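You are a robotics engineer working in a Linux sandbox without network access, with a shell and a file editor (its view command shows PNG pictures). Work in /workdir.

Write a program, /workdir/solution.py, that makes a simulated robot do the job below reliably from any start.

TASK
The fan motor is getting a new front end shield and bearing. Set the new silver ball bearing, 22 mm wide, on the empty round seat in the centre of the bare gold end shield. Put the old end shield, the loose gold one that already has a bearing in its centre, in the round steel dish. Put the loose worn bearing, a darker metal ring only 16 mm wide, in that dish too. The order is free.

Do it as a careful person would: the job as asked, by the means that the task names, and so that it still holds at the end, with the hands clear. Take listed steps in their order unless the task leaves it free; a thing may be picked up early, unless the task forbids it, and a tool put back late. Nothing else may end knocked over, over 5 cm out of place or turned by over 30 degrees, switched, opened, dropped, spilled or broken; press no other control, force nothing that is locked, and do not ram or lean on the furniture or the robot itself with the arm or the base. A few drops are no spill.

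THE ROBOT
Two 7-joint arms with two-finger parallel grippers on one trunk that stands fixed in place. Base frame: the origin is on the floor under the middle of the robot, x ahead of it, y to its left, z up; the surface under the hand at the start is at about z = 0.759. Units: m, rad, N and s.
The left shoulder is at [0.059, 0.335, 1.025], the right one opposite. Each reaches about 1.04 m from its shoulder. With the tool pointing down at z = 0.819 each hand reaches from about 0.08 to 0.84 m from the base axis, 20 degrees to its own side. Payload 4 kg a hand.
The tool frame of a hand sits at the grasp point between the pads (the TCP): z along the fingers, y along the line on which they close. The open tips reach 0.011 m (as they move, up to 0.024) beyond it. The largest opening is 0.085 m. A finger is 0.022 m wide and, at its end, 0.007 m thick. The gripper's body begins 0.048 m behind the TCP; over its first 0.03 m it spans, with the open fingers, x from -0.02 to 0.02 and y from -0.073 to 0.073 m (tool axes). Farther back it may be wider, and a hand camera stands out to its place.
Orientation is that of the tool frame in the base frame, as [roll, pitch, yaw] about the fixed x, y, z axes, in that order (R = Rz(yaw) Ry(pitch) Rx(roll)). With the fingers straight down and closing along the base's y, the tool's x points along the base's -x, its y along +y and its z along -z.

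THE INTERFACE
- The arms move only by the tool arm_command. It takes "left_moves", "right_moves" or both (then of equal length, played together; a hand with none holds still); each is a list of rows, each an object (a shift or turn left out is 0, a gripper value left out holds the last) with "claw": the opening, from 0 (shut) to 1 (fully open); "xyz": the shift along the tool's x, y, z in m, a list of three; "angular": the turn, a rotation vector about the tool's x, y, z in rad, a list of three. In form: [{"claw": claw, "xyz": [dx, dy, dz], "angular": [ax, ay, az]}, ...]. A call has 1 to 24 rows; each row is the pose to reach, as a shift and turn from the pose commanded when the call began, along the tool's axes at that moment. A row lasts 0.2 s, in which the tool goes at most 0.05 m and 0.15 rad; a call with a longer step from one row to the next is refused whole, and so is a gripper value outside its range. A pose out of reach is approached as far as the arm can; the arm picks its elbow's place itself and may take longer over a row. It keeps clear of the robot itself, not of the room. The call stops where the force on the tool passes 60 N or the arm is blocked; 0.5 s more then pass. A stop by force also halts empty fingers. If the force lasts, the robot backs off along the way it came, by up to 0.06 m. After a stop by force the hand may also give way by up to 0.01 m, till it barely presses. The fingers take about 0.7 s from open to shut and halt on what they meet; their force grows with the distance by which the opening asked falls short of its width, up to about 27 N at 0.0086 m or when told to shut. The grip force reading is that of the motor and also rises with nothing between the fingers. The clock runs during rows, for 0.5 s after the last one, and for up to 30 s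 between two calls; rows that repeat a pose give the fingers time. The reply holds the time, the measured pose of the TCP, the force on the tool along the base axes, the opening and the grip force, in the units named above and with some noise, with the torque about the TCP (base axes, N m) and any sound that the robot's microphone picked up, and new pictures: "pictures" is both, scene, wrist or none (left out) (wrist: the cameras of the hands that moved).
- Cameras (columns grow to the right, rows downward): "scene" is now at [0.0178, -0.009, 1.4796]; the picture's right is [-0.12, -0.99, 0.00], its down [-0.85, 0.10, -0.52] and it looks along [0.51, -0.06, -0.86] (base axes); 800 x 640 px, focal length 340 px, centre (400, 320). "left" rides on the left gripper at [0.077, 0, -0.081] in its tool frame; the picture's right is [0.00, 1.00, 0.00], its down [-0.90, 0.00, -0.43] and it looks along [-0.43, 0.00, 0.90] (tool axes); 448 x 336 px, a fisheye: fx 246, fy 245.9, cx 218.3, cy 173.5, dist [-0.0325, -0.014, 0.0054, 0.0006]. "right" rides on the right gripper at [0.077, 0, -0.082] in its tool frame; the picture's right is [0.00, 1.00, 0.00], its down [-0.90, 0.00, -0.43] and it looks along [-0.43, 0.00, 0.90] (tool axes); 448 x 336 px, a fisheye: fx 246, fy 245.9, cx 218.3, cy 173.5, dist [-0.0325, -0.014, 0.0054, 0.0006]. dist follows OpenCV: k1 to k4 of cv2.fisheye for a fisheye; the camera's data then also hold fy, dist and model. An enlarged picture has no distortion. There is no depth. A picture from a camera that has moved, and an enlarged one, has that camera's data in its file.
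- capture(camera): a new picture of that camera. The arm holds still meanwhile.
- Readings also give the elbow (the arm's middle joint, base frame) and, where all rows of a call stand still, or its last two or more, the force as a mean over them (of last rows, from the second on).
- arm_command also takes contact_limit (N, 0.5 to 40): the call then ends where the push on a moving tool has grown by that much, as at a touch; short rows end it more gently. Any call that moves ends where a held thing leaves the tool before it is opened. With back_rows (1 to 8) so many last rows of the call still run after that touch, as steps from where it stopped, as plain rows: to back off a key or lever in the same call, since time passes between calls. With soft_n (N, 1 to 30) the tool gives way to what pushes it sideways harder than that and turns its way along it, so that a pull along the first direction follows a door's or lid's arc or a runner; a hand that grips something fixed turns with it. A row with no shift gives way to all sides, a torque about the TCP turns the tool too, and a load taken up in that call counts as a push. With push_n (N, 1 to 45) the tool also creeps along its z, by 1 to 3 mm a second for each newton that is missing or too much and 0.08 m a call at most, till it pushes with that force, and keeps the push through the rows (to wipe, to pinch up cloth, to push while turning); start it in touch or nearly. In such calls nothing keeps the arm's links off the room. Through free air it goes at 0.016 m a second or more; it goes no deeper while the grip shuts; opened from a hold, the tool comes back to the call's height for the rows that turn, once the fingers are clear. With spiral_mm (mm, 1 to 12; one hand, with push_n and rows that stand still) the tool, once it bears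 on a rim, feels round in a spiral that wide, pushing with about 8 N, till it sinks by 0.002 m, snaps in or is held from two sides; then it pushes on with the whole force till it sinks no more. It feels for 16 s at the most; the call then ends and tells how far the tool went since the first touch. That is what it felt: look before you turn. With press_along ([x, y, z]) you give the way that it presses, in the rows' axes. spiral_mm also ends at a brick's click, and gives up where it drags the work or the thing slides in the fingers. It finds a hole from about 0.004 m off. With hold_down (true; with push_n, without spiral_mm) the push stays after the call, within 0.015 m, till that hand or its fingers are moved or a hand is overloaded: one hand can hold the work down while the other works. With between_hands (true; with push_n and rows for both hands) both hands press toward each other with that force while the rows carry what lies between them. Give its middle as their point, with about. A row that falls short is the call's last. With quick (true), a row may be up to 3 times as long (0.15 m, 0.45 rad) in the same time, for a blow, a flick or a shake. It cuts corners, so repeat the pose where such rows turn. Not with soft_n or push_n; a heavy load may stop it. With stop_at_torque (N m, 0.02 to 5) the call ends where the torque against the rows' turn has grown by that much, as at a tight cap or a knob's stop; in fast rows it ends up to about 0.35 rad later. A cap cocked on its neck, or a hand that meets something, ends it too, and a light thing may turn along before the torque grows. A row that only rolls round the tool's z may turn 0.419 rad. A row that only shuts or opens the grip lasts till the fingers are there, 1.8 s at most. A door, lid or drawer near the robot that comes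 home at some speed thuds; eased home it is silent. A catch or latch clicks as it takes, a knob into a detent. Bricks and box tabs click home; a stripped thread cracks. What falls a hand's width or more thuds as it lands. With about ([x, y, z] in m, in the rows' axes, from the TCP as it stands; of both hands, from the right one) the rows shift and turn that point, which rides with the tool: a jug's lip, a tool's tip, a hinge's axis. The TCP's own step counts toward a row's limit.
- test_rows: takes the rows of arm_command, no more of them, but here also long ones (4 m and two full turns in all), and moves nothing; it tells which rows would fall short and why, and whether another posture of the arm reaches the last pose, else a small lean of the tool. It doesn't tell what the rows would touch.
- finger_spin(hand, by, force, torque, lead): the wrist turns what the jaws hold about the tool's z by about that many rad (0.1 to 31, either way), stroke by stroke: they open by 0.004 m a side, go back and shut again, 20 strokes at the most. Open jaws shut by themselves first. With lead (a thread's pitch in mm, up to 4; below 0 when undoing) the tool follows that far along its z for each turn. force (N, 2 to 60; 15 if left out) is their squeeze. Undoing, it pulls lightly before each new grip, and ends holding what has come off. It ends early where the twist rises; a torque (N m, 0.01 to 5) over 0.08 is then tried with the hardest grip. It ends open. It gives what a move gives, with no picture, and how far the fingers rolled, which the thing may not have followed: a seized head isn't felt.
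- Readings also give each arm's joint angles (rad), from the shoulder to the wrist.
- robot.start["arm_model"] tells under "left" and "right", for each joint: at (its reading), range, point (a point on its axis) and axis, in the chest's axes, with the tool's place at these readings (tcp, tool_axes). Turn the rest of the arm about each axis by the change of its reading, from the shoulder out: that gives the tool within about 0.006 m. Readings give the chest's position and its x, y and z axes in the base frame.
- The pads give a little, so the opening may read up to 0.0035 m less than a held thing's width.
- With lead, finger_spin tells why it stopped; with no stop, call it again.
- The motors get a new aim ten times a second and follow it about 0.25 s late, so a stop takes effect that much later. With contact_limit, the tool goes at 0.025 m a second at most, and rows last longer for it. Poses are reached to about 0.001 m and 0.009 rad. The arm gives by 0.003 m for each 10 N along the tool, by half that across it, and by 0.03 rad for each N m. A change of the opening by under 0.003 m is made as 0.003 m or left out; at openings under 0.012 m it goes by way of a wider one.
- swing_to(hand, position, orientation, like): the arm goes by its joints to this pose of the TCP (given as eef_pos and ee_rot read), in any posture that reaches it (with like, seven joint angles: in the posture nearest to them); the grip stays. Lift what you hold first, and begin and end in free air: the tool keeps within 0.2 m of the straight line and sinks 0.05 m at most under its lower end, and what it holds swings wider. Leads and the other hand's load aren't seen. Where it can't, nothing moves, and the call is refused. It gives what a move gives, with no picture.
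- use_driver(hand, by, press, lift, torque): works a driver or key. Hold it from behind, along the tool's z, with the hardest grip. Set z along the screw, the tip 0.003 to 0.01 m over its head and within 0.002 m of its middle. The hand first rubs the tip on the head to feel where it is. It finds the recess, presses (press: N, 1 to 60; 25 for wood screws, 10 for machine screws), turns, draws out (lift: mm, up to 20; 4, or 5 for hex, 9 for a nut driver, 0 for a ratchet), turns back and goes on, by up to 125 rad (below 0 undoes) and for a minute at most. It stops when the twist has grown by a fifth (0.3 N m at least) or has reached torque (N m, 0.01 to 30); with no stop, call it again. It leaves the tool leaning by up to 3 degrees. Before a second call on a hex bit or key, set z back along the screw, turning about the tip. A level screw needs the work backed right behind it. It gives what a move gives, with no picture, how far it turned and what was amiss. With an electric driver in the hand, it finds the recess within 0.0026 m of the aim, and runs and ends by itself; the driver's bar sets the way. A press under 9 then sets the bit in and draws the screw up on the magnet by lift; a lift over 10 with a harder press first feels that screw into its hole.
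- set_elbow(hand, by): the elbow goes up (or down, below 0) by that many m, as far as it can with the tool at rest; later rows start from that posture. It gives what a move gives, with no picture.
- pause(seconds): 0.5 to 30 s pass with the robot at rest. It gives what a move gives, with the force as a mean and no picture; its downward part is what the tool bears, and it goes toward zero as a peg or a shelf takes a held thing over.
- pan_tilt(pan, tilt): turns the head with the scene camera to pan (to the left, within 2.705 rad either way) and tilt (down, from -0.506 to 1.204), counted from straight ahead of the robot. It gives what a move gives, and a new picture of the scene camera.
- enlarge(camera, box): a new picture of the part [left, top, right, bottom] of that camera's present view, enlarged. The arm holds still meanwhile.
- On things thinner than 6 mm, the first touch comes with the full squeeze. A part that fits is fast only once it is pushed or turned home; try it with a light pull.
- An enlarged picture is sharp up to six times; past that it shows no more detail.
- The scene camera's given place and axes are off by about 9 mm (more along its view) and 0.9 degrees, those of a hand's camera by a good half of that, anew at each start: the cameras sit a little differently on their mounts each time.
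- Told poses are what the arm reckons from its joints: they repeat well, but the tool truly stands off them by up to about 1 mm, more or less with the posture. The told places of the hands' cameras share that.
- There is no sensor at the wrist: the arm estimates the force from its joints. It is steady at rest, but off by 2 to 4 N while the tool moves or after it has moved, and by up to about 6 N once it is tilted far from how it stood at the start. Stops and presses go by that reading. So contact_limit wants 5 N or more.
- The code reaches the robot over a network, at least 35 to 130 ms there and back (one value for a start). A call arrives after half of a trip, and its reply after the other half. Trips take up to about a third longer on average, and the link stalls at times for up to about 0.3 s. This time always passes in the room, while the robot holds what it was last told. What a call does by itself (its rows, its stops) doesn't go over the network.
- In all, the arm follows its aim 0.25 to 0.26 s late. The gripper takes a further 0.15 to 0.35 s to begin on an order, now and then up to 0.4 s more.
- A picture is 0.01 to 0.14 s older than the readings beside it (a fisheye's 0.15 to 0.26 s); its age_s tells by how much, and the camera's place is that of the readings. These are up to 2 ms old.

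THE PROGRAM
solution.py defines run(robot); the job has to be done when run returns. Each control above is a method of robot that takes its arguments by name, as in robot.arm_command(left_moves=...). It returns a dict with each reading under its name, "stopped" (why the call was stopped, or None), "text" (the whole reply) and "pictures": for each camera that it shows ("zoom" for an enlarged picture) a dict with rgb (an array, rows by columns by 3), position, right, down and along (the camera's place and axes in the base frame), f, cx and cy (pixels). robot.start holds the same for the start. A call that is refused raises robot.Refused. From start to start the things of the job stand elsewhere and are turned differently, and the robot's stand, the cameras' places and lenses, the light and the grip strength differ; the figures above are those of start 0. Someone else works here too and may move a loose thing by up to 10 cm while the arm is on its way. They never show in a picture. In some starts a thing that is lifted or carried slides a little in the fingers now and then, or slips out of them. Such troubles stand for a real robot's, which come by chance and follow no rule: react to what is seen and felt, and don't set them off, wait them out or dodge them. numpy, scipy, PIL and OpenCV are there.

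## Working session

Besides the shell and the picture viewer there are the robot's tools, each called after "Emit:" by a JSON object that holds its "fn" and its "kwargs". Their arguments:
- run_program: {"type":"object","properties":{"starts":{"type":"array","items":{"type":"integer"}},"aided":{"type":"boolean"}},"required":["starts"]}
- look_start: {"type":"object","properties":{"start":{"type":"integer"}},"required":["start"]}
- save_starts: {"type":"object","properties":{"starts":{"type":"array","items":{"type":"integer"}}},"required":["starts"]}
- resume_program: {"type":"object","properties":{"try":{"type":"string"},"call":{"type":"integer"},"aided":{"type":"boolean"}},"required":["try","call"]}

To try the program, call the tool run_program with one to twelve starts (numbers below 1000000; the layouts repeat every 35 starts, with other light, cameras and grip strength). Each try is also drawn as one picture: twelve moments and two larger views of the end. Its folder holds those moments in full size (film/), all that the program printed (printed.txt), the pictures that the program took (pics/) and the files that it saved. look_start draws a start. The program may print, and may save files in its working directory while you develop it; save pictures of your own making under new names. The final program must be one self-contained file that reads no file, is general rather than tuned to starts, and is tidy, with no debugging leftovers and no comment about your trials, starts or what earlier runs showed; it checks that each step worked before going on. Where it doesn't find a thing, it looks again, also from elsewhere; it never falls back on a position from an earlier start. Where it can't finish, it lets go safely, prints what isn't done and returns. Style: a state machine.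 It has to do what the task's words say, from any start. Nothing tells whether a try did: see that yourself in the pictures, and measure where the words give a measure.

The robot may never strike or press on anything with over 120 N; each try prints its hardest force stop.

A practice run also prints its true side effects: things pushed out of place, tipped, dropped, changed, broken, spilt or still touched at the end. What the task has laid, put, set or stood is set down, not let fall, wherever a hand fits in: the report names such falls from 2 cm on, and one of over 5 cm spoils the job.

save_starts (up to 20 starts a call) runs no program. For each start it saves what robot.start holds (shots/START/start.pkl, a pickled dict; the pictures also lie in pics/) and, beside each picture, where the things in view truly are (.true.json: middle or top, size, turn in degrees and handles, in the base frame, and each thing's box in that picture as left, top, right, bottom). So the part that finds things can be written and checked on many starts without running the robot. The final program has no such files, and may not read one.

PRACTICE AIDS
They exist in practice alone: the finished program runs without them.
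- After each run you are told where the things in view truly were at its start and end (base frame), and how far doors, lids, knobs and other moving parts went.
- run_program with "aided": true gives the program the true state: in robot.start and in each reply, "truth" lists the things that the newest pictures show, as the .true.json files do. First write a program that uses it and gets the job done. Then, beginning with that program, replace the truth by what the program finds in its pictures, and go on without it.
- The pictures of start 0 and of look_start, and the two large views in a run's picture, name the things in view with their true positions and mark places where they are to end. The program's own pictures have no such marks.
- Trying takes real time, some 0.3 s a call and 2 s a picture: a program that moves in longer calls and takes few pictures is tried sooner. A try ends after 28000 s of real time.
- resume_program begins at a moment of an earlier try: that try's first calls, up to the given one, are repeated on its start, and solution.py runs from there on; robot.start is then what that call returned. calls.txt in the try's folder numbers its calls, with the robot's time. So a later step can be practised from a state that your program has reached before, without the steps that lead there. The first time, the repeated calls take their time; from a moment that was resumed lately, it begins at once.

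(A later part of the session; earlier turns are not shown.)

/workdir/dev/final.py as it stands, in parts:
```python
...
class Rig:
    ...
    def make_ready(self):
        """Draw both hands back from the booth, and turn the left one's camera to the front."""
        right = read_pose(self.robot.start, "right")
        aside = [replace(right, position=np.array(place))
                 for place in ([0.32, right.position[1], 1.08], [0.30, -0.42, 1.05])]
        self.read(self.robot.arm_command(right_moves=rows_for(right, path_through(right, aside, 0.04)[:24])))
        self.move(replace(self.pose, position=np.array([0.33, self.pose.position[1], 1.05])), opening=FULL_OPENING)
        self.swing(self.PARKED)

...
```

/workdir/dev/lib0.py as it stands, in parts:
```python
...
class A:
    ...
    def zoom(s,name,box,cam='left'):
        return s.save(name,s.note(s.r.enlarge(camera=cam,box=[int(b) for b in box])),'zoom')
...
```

Emit:
{"fn": "run_program", "kwargs": {"starts": [4821,17390,52274,90113,133707,268451,377002,481936,555018,690345,812777,943210]}}

```text
start 4821: the program ran to its end; ended at 217 s after 127 calls; force stops 0; side effects: none; picture: runs/035_start4821/film.png
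truly, at the start (base frame, m): worn bearing middle [0.727, 0.142, 0.763], turned -90.0 degrees; steel parts dish middle [0.615, -0.17, 0.781], turned -90.0 degrees; front end shield middle [0.74, 0.051, 0.772], turned -38.0 degrees; dish top [0.615, -0.17, 0.774], turned -90.0 degrees; new ball bearing middle [0.601, 0.134, 0.763], turned 23.0 degrees; bearing seat top [0.589, 0.041, 0.767], turned -110.0 degrees; plain yoke clamp middle [0.668, -0.071, 0.763], turned 22.0 degrees; left front guard clip middle [0.748, 0.242, 0.838], turned to 90.0 degrees (shut 0.0, open 90.0); bare end shield middle [0.589, 0.041, 0.772], turned -110.0 degrees; steel-bushed yoke clamp middle [0.732, -0.304, 0.763], turned -40.0 degrees; cross-head screwdriver middle [0.805, -0.222, 0.771], turned 43.0 degrees; motor cover middle [0.814, 0.186, 0.865], turned -3.0 degrees; green motor lead middle [0.816, -0.153, 0.768]; base cap middle [0.826, -0.271, 0.764], turned -90.0 degrees; rotor shaft middle [0.875, -0.097, 0.797], turned to 0.0 degrees (shut 0.0, open 360.0); wound stator middle [0.875, -0.093, 0.797], turned -91.0 degrees
truly, at the end (base frame, m): worn bearing middle [0.644, -0.195, 0.777], turned -132.0 degrees; steel parts dish middle [0.615, -0.17, 0.781], turned -90.0 degrees; front end shield middle [0.607, -0.162, 0.786], turned -43.0 degrees; dish top [0.615, -0.17, 0.774], turned -90.0 degrees; new ball bearing middle [0.589, 0.041, 0.771], turned 15.0 degrees; bearing seat top [0.589, 0.041, 0.767], turned -110.0 degrees; meter switch middle [0.616, -0.56, 0.782], turned to 0.0 degrees (shut 0.0, open 90.0)
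truly, parts that move: left front guard clip turns from 0 (shut) to 90 (open) degrees: 90 at the start, 90 to 90 on the way, 90 at the end; rotor shaft turns from 0 (shut) to 360 (open) degrees: 0 at the start, 0 to 0 on the way, 0 at the end; meter switch turns from 0 (shut) to 90 (open) degrees: 0 at the start, 0 to 0 on the way, 0 at the end; right front guard clip turns from 0 (shut) to 90 (open) degrees: 90 at the start, 90 to 90 on the way, 90 at the end

start 17390: the program ran to its end; ended at 227 s after 133 calls; force stops 0; side effects: none; picture: runs/035_start17390/film.png
truly, at the start (base frame, m): worn bearing middle [0.727, 0.192, 0.763], turned -90.0 degrees; steel parts dish middle [0.603, -0.159, 0.781], turned 1.0 degrees; front end shield middle [0.74, 0.101, 0.772], turned -38.0 degrees; dish top [0.603, -0.159, 0.774], turned 1.0 degrees; new ball bearing middle [0.61, 0.18, 0.763], turned -90.0 degrees; bearing seat top [0.582, 0.089, 0.767], turned 95.0 degrees; bare end shield middle [0.582, 0.089, 0.772], turned 95.0 degrees; left front guard clip middle [0.748, 0.292, 0.838], turned to 90.0 degrees (shut 0.0, open 90.0); motor cover middle [0.814, 0.236, 0.865], turned -3.0 degrees; plain yoke clamp middle [0.668, -0.021, 0.763], turned 22.0 degrees; motor cowl middle [0.85, 0.206, 0.815], turned -95.0 degrees
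truly, at the end (base frame, m): worn bearing middle [0.633, -0.185, 0.777], turned -153.0 degrees; steel parts dish middle [0.603, -0.159, 0.781], turned 1.0 degrees; front end shield middle [0.595, -0.151, 0.786], turned -42.0 degrees; dish top [0.603, -0.159, 0.774], turned 1.0 degrees; new ball bearing middle [0.582, 0.089, 0.771], turned -100.0 degrees; bearing seat top [0.582, 0.089, 0.767], turned 95.0 degrees; meter switch middle [0.616, -0.51, 0.782], turned to 0.0 degrees (shut 0.0, open 90.0); left front guard clip middle [0.748, 0.292, 0.838], turned to 90.0 degrees (shut 0.0, open 90.0)
truly, parts that move: left front guard clip turns from 0 (shut) to 90 (open) degrees: 90 at the start, 90 to 90 on the way, 90 at the end; meter switch turns from 0 (shut) to 90 (open) degrees: 0 at the start, 0 to 0 on the way, 0 at the end; right front guard clip turns from 0 (shut) to 90 (open) degrees: 90 at the start, 90 to 90 on the way, 90 at the end; rotor shaft turns from 0 (shut) to 360 (open) degrees: 0 at the start, 0 to 0 on the way, 0 at the end

start 52274: the program ran to its end; ended at 222 s after 125 calls; force stops 0; side effects: none; picture: runs/035_start52274/film.png
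truly, at the start (base frame, m): worn bearing middle [0.777, 0.142, 0.763], turned -90.0 degrees; steel parts dish middle [0.662, -0.184, 0.781], turned 77.0 degrees; front end shield middle [0.79, 0.051, 0.772], turned -38.0 degrees; dish top [0.662, -0.184, 0.774], turned 77.0 degrees; new ball bearing middle [0.644, 0.14, 0.763], turned -151.0 degrees; bearing seat top [0.645, 0.03, 0.767], turned -90.0 degrees; left front guard clip middle [0.798, 0.242, 0.838], turned to 90.0 degrees (shut 0.0, open 90.0); bare end shield middle [0.645, 0.03, 0.772], turned -90.0 degrees; motor cover middle [0.864, 0.186, 0.865], turned -3.0 degrees
truly, at the end (base frame, m): worn bearing middle [0.692, -0.209, 0.777], turned -127.0 degrees; steel parts dish middle [0.662, -0.184, 0.781], turned 77.0 degrees; front end shield middle [0.654, -0.176, 0.786], turned -41.0 degrees; dish top [0.662, -0.184, 0.774], turned 77.0 degrees; new ball bearing middle [0.644, 0.03, 0.771], turned -161.0 degrees; bearing seat top [0.644, 0.03, 0.767], turned -90.0 degrees
truly, parts that move: left front guard clip turns from 0 (shut) to 90 (open) degrees: 90 at the start, 90 to 90 on the way, 90 at the end; right front guard clip turns from 0 (shut) to 90 (open) degrees: 90 at the start, 90 to 90 on the way, 90 at the end; rotor shaft turns from 0 (shut) to 360 (open) degrees: 0 at the start, 0 to 0 on the way, 0 at the end

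start 90113: the program ran to its end; ended at 213 s after 125 calls; force stops 0; side effects: none; picture: runs/035_start90113/film.png
truly, at the start (base frame, m): worn bearing middle [0.716, 0.137, 0.763], turned 17.0 degrees; steel parts dish middle [0.605, -0.203, 0.781], turned -79.0 degrees; front end shield middle [0.74, 0.051, 0.772], turned -38.0 degrees; dish top [0.605, -0.203, 0.774], turned -79.0 degrees; new ball bearing middle [0.608, 0.145, 0.763], turned -169.0 degrees; bearing seat top [0.595, 0.03, 0.767], turned -90.0 degrees; left front guard clip middle [0.748, 0.242, 0.838], turned to 90.0 degrees (shut 0.0, open 90.0); bare end shield middle [0.595, 0.03, 0.772], turned -90.0 degrees; motor cover middle [0.814, 0.186, 0.865], turned -3.0 degrees; steel-bushed yoke clamp middle [0.732, -0.304, 0.763], turned -40.0 degrees; plain yoke clamp middle [0.668, -0.071, 0.763], turned 22.0 degrees; cross-head screwdriver middle [0.805, -0.222, 0.771], turned 43.0 degrees; meter switch middle [0.616, -0.56, 0.782], turned to 0.0 degrees (shut 0.0, open 90.0); motor cowl middle [0.851, 0.155, 0.815], turned -95.0 degrees; base cap middle [0.826, -0.271, 0.764], turned -90.0 degrees; green motor lead middle [0.816, -0.154, 0.768]
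truly, at the end (base frame, m): worn bearing middle [0.634, -0.23, 0.777], turned -23.0 degrees; steel parts dish middle [0.605, -0.203, 0.781], turned -79.0 degrees; front end shield middle [0.597, -0.195, 0.786], turned -44.0 degrees; dish top [0.605, -0.203, 0.774], turned -79.0 degrees; new ball bearing middle [0.595, 0.03, 0.771], turned -180.0 degrees; bearing seat top [0.595, 0.03, 0.767], turned -90.0 degrees; meter switch middle [0.616, -0.56, 0.782], turned to 0.0 degrees (shut 0.0, open 90.0)
truly, parts that move: left front guard clip turns from 0 (shut) to 90 (open) degrees: 90 at the start, 90 to 90 on the way, 90 at the end; meter switch turns from 0 (shut) to 90 (open) degrees: 0 at the start, 0 to 0 on the way, 0 at the end; right front guard clip turns from 0 (shut) to 90 (open) degrees: 90 at the start, 90 to 90 on the way, 90 at the end; rotor shaft turns from 0 (shut) to 360 (open) degrees: 0 at the start, 0 to 0 on the way, 0 at the end

start 133707: the program ran to its end; ended at 215 s after 128 calls; force stops 0; side effects: none; picture: runs/035_start133707/film.png
truly, at the start (base frame, m): worn bearing middle [0.712, 0.208, 0.763], turned -171.0 degrees; steel parts dish middle [0.615, -0.12, 0.781], turned -90.0 degrees; front end shield middle [0.74, 0.101, 0.772], turned -38.0 degrees; dish top [0.615, -0.12, 0.774], turned -90.0 degrees; new ball bearing middle [0.562, 0.184, 0.763], turned -12.0 degrees; bearing seat top [0.572, 0.084, 0.767], turned 30.0 degrees; bare end shield middle [0.572, 0.084, 0.772], turned 30.0 degrees; left front guard clip middle [0.748, 0.292, 0.838], turned to 90.0 degrees (shut 0.0, open 90.0); motor cover middle [0.814, 0.236, 0.865], turned -3.0 degrees; plain yoke clamp middle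 [0.668, -0.021, 0.763], turned 22.0 degrees; motor cowl middle [0.85, 0.206, 0.815], turned -95.0 degrees; steel-bushed yoke clamp middle [0.732, -0.254, 0.763], turned -40.0 degrees; cross-head screwdriver middle [0.805, -0.172, 0.771], turned 43.0 degrees; rear fan guard middle [0.889, 0.26, 0.835], turned -89.0 degrees
truly, at the end (base frame, m): worn bearing middle [0.646, -0.144, 0.777], turned 161.0 degrees; steel parts dish middle [0.615, -0.12, 0.781], turned -90.0 degrees; front end shield middle [0.607, -0.113, 0.786], turned -39.0 degrees; dish top [0.615, -0.12, 0.774], turned -90.0 degrees; new ball bearing middle [0.572, 0.084, 0.771], turned -21.0 degrees; bearing seat top [0.572, 0.084, 0.767], turned 30.0 degrees; meter switch middle [0.616, -0.51, 0.782], turned to 0.0 degrees (shut 0.0, open 90.0); left front guard clip middle [0.748, 0.292, 0.838], turned to 90.0 degrees (shut 0.0, open 90.0)
truly, parts that move: left front guard clip turns from 0 (shut) to 90 (open) degrees: 90 at the start, 90 to 90 on the way, 90 at the end; meter switch turns from 0 (shut) to 90 (open) degrees: 0 at the start, 0 to 0 on the way, 0 at the end; right front guard clip turns from 0 (shut) to 90 (open) degrees: 90 at the start, 90 to 90 on the way, 90 at the end; rotor shaft turns from 0 (shut) to 360 (open) degrees: 0 at the start, 0 to 0 on the way, 0 at the end

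start 268451: the program ran to its end; ended at 231 s after 127 calls; force stops 0; side effects: none; picture: runs/035_start268451/film.png
truly, at the start (base frame, m): worn bearing middle [0.827, 0.142, 0.763], turned -90.0 degrees; steel parts dish middle [0.715, -0.17, 0.781], turned -90.0 degrees; front end shield middle [0.84, 0.051, 0.772], turned -38.0 degrees; dish top [0.715, -0.17, 0.774], turned -90.0 degrees; new ball bearing middle [0.726, 0.116, 0.763], turned -118.0 degrees; bearing seat top [0.695, 0.03, 0.767], turned -90.0 degrees; plain yoke clamp middle [0.768, -0.071, 0.763], turned 22.0 degrees; bare end shield middle [0.695, 0.03, 0.772], turned -90.0 degrees; left front guard clip middle [0.848, 0.242, 0.838], turned to 90.0 degrees (shut 0.0, open 90.0); steel-bushed yoke clamp middle [0.832, -0.304, 0.763], turned -40.0 degrees
truly, at the end (base frame, m): worn bearing middle [0.748, -0.192, 0.777], turned -114.0 degrees; steel parts dish middle [0.715, -0.17, 0.781], turned -90.0 degrees; front end shield middle [0.707, -0.163, 0.786], turned -38.0 degrees; dish top [0.715, -0.17, 0.774], turned -90.0 degrees; new ball bearing middle [0.695, 0.03, 0.771], turned -126.0 degrees; bearing seat top [0.695, 0.03, 0.767], turned -90.0 degrees
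truly, parts that move: left front guard clip turns from 0 (shut) to 90 (open) degrees: 90 at the start, 90 to 90 on the way, 90 at the end; right front guard clip turns from 0 (shut) to 90 (open) degrees: 90 at the start, 90 to 90 on the way, 90 at the end; rotor shaft turns from 0 (shut) to 360 (open) degrees: 0 at the start, 0 to 0 on the way, 0 at the end

start 377002: the program ran to its end; ended at 225 s after 123 calls; force stops 0; side effects: none; picture: runs/035_start377002/film.png
truly, at the start (base frame, m): steel parts dish middle [0.715, -0.12, 0.781], turned -90.0 degrees; front end shield middle [0.84, 0.101, 0.772], turned -38.0 degrees; dish top [0.715, -0.12, 0.774], turned -90.0 degrees; new ball bearing middle [0.665, 0.189, 0.763], turned -11.0 degrees; bearing seat top [0.695, 0.08, 0.767], turned -90.0 degrees
truly, at the end (base frame, m): worn bearing middle [0.747, -0.142, 0.777], turned -9.0 degrees; steel parts dish middle [0.715, -0.12, 0.781], turned -90.0 degrees; front end shield middle [0.706, -0.113, 0.786], turned -35.0 degrees; dish top [0.715, -0.12, 0.774], turned -90.0 degrees; new ball bearing middle [0.695, 0.08, 0.771], turned -19.0 degrees; bearing seat top [0.695, 0.08, 0.767], turned -90.0 degrees
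truly, parts that move: left front guard clip turns from 0 (shut) to 90 (open) degrees: 90 at the start, 90 to 90 on the way, 90 at the end; right front guard clip turns from 0 (shut) to 90 (open) degrees: 90 at the start, 90 to 90 on the way, 90 at the end; rotor shaft turns from 0 (shut) to 360 (open) degrees: 0 at the start, 0 to 0 on the way, 0 at the end

start 481936: the program ran to its end; ended at 222 s after 128 calls; force stops 0; side effects: none; picture: runs/035_start481936/film.png
truly, at the start (base frame, m): steel parts dish middle [0.665, -0.12, 0.781], turned -90.0 degrees; front end shield middle [0.79, 0.101, 0.772], turned -38.0 degrees; dish top [0.665, -0.12, 0.774], turned -90.0 degrees; new ball bearing middle [0.629, 0.166, 0.763], turned -11.0 degrees; bearing seat top [0.637, 0.09, 0.767], turned 104.0 degrees; bare end shield middle [0.637, 0.09, 0.772], turned 104.0 degrees; left front guard clip middle [0.798, 0.292, 0.838], turned to 90.0 degrees (shut 0.0, open 90.0); motor cover middle [0.864, 0.236, 0.865], turned -3.0 degrees
truly, at the end (base frame, m): worn bearing middle [0.697, -0.142, 0.777], turned -114.0 degrees; steel parts dish middle [0.665, -0.12, 0.781], turned -90.0 degrees; front end shield middle [0.657, -0.113, 0.786], turned -37.0 degrees; dish top [0.665, -0.12, 0.774], turned -90.0 degrees; new ball bearing middle [0.636, 0.09, 0.771], turned -17.0 degrees; bearing seat top [0.636, 0.09, 0.767], turned 104.0 degrees
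truly, parts that move: left front guard clip turns from 0 (shut) to 90 (open) degrees: 90 at the start, 90 to 90 on the way, 90 at the end; right front guard clip turns from 0 (shut) to 90 (open) degrees: 90 at the start, 90 to 90 on the way, 90 at the end; rotor shaft turns from 0 (shut) to 360 (open) degrees: 0 at the start, 0 to 0 on the way, 0 at the end

start 555018: the program ran to its end; ended at 257 s after 146 calls; force stops 0; side effects: none; picture: runs/035_start555018/film.png
truly, at the start (base frame, m): steel parts dish middle [0.605, -0.203, 0.781], turned -79.0 degrees; front end shield middle [0.74, 0.051, 0.772], turned -38.0 degrees; dish top [0.605, -0.203, 0.774], turned -79.0 degrees; new ball bearing middle [0.608, 0.145, 0.763], turned -169.0 degrees; bearing seat top [0.595, 0.03, 0.767], turned -90.0 degrees; bare end shield middle [0.595, 0.03, 0.772], turned -90.0 degrees; left front guard clip middle [0.748, 0.242, 0.838], turned to 90.0 degrees (shut 0.0, open 90.0); motor cover middle [0.814, 0.186, 0.865], turned -3.0 degrees; plain yoke clamp middle [0.668, -0.071, 0.763], turned 22.0 degrees
truly, at the end (base frame, m): worn bearing middle [0.627, -0.225, 0.777], turned -11.0 degrees; steel parts dish middle [0.605, -0.203, 0.781], turned -79.0 degrees; front end shield middle [0.592, -0.191, 0.786], turned -44.0 degrees; dish top [0.605, -0.203, 0.774], turned -79.0 degrees; new ball bearing middle [0.595, 0.03, 0.771], turned 173.0 degrees; bearing seat top [0.595, 0.03, 0.767], turned -90.0 degrees; meter switch middle [0.616, -0.56, 0.782], turned to 0.0 degrees (shut 0.0, open 90.0)
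truly, parts that move: left front guard clip turns from 0 (shut) to 90 (open) degrees: 90 at the start, 90 to 90 on the way, 90 at the end; meter switch turns from 0 (shut) to 90 (open) degrees: 0 at the start, 0 to 0 on the way, 0 at the end; right front guard clip turns from 0 (shut) to 90 (open) degrees: 90 at the start, 90 to 90 on the way, 90 at the end; rotor shaft turns from 0 (shut) to 360 (open) degrees: 0 at the start, 0 to 0 on the way, 0 at the end

start 690345: the program ran to its end; ended at 227 s after 130 calls; force stops 0; side effects: none; picture: runs/035_start690345/film.png
truly, at the start (base frame, m): worn bearing middle [0.777, 0.192, 0.763], turned -90.0 degrees; steel parts dish middle [0.665, -0.12, 0.781], turned -90.0 degrees; front end shield middle [0.79, 0.101, 0.772], turned -38.0 degrees; dish top [0.665, -0.12, 0.774], turned -90.0 degrees; new ball bearing middle [0.616, 0.199, 0.763], turned -144.0 degrees; bearing seat top [0.645, 0.08, 0.767], turned -90.0 degrees; plain yoke clamp middle [0.718, -0.021, 0.763], turned 22.0 degrees; bare end shield middle [0.645, 0.08, 0.772], turned -90.0 degrees; left front guard clip middle [0.798, 0.292, 0.838], turned to 90.0 degrees (shut 0.0, open 90.0); steel-bushed yoke clamp middle [0.782, -0.254, 0.763], turned -40.0 degrees; cross-head screwdriver middle [0.855, -0.172, 0.771], turned 43.0 degrees; green motor lead middle [0.866, -0.104, 0.768]; motor cover middle [0.864, 0.236, 0.865], turned -3.0 degrees; base cap middle [0.876, -0.221, 0.764], turned -90.0 degrees
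truly, at the end (base frame, m): worn bearing middle [0.696, -0.144, 0.777], turned -113.0 degrees; steel parts dish middle [0.665, -0.12, 0.781], turned -90.0 degrees; front end shield middle [0.657, -0.113, 0.786], turned -37.0 degrees; dish top [0.665, -0.12, 0.774], turned -90.0 degrees; new ball bearing middle [0.645, 0.081, 0.771], turned -155.0 degrees; bearing seat top [0.645, 0.081, 0.767], turned -90.0 degrees
truly, parts that move: left front guard clip turns from 0 (shut) to 90 (open) degrees: 90 at the start, 90 to 90 on the way, 90 at the end; right front guard clip turns from 0 (shut) to 90 (open) degrees: 90 at the start, 90 to 90 on the way, 90 at the end; rotor shaft turns from 0 (shut) to 360 (open) degrees: 0 at the start, 0 to 0 on the way, 0 at the end

start 812777: the program ran to its end; ended at 221 s after 125 calls; force stops 0; side effects: none; picture: runs/035_start812777/film.png
truly, at the start (base frame, m): steel parts dish middle [0.615, -0.12, 0.781], turned -90.0 degrees; front end shield middle [0.74, 0.101, 0.772], turned -38.0 degrees; dish top [0.615, -0.12, 0.774], turned -90.0 degrees; new ball bearing middle [0.562, 0.184, 0.763], turned -12.0 degrees; bearing seat top [0.572, 0.084, 0.767], turned 30.0 degrees; bare end shield middle [0.572, 0.084, 0.772], turned 30.0 degrees; left front guard clip middle [0.748, 0.292, 0.838], turned to 90.0 degrees (shut 0.0, open 90.0)
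truly, at the end (base frame, m): worn bearing middle [0.646, -0.145, 0.777], turned 156.0 degrees; steel parts dish middle [0.615, -0.12, 0.781], turned -90.0 degrees; front end shield middle [0.607, -0.112, 0.786], turned -39.0 degrees; dish top [0.615, -0.12, 0.774], turned -90.0 degrees; new ball bearing middle [0.572, 0.084, 0.771], turned -11.0 degrees; bearing seat top [0.572, 0.084, 0.767], turned 30.0 degrees; meter switch middle [0.616, -0.51, 0.782], turned to 0.0 degrees (shut 0.0, open 90.0); left front guard clip middle [0.748, 0.292, 0.838], turned to 90.0 degrees (shut 0.0, open 90.0)
truly, parts that move: left front guard clip turns from 0 (shut) to 90 (open) degrees: 90 at the start, 90 to 90 on the way, 90 at the end; meter switch turns from 0 (shut) to 90 (open) degrees: 0 at the start, 0 to 0 on the way, 0 at the end; right front guard clip turns from 0 (shut) to 90 (open) degrees: 90 at the start, 90 to 90 on the way, 90 at the end; rotor shaft turns from 0 (shut) to 360 (open) degrees: 0 at the start, 0 to 0 on the way, 0 at the end

start 943210: the program ran to its end; ended at 219 s after 127 calls; force stops 0; side effects: none; picture: runs/035_start943210/film.png
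truly, at the start (base frame, m): worn bearing middle [0.727, 0.192, 0.763], turned -90.0 degrees; steel parts dish middle [0.603, -0.159, 0.781], turned 1.0 degrees; front end shield middle [0.74, 0.101, 0.772], turned -38.0 degrees; dish top [0.603, -0.159, 0.774], turned 1.0 degrees; new ball bearing middle [0.61, 0.18, 0.763], turned -90.0 degrees; bearing seat top [0.582, 0.089, 0.767], turned 95.0 degrees; left front guard clip middle [0.748, 0.292, 0.838], turned to 90.0 degrees (shut 0.0, open 90.0); bare end shield middle [0.582, 0.089, 0.772], turned 95.0 degrees; motor cover middle [0.814, 0.236, 0.865], turned -3.0 degrees; plain yoke clamp middle [0.668, -0.021, 0.763], turned 22.0 degrees; steel-bushed yoke clamp middle [0.732, -0.254, 0.763], turned -40.0 degrees; cross-head screwdriver middle [0.805, -0.172, 0.771], turned 43.0 degrees; motor cowl middle [0.851, 0.205, 0.815], turned -95.0 degrees
truly, at the end (base frame, m): worn bearing middle [0.632, -0.185, 0.777], turned -153.0 degrees; steel parts dish middle [0.603, -0.159, 0.781], turned 1.0 degrees; front end shield middle [0.595, -0.152, 0.786], turned -42.0 degrees; dish top [0.603, -0.159, 0.774], turned 1.0 degrees; new ball bearing middle [0.582, 0.089, 0.771], turned -100.0 degrees; bearing seat top [0.582, 0.089, 0.767], turned 95.0 degrees; meter switch middle [0.616, -0.51, 0.782], turned to 0.0 degrees (shut 0.0, open 90.0); left front guard clip middle [0.748, 0.292, 0.838], turned to 90.0 degrees (shut 0.0, open 90.0)
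truly, parts that move: left front guard clip turns from 0 (shut) to 90 (open) degrees: 90 at the start, 90 to 90 on the way, 90 at the end; meter switch turns from 0 (shut) to 90 (open) degrees: 0 at the start, 0 to 0 on the way, 0 at the end; right front guard clip turns from 0 (shut) to 90 (open) degrees: 90 at the start, 90 to 90 on the way, 90 at the end; rotor shaft turns from 0 (shut) to 360 (open) degrees: 0 at the start, 0 to 0 on the way, 0 at the end
```

```bash
cd /workdir && for r in runs/035_start*; do echo -n "${r##*start}:[$(cat $r/printed.txt)]$(ls $r/pics/*.png | wc -l) "; done; echo; cmp solution.py dev/final.py && cmp solution.py runs/035_start4821/solution.py && echo same; sed -n '86,136p' runs/035_start555018/calls.txt | sed 's/arm_command/A/; s/ s / /' | tr '\n' ';'; python3 - <<'E'
import glob,cv2,numpy as np
fs=sorted(glob.glob('runs/035_start555018/pics/*zoom.png'))[-20:]
ims=[]
for f in fs:
    im=cv2.resize(cv2.imread(f),(190,190),interpolation=cv2.INTER_AREA); cv2.putText(im,f.split('/')[-1][:3],(4,18),0,0.55,(0,255,255),2); ims.append(im)
cv2.imwrite('pics/f555.png',np.vstack([np.hstack(ims[i:i+5]) for i in range(0,20,5)]))
E
```

```text
133707:[]38 17390:[]38 268451:[]38 377002:[]38 481936:[]38 4821:[]38 52274:[]38 555018:[]41 690345:[]38 812777:[]38 90113:[]38 943210:[]38 
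same
86 166.2 pause;87 166.5 enlarge;88 168.7 A;89 170.7 A;90 171.4 A;91 172.2 A;92 173.0 A;93 175.2 A;94 176.7 A;95 178.1 A;96 179.7 A;97 180.8 pause;98 180.8 enlarge;99 182.0 pause;100 182.1 enlarge;101 192.2 A;102 193.3 pause;103 193.3 enlarge;104 194.5 pause;105 194.6 enlarge;106 197.6 A;107 198.7 pause;108 198.7 enlarge;109 201.2 A;110 202.3 pause;111 202.3 enlarge;112 212.6 A;113 215.0 A;114 216.0 pause;115 216.1 enlarge;116 217.9 A;117 219.7 A;118 221.1 A;119 222.9 A;120 223.9 pause;121 224.0 enlarge;122 225.3 pause;123 225.3 enlarge;124 226.2 A;125 227.8 A;126 228.5 A;127 230.6 A;128 232.2 A;129 233.3 A;130 235.8 A;131 236.8 pause;132 236.9 enlarge;133 238.3 pause;134 238.3 enlarge;135 241.9 A;136 243.0 pause;
```

View /workdir/pics/f555.png

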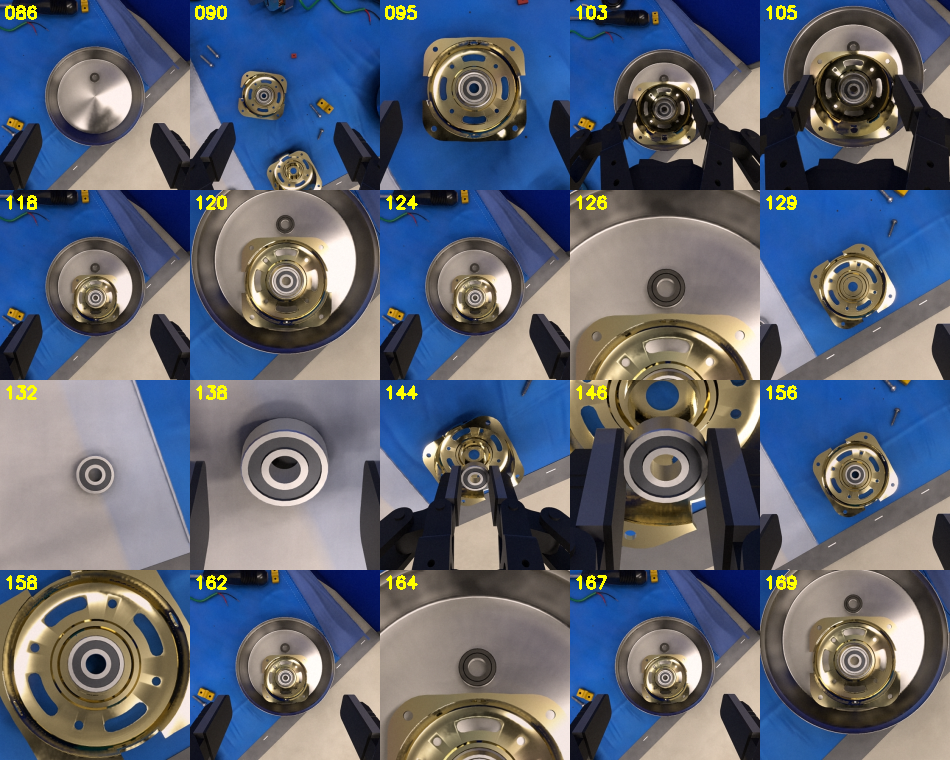

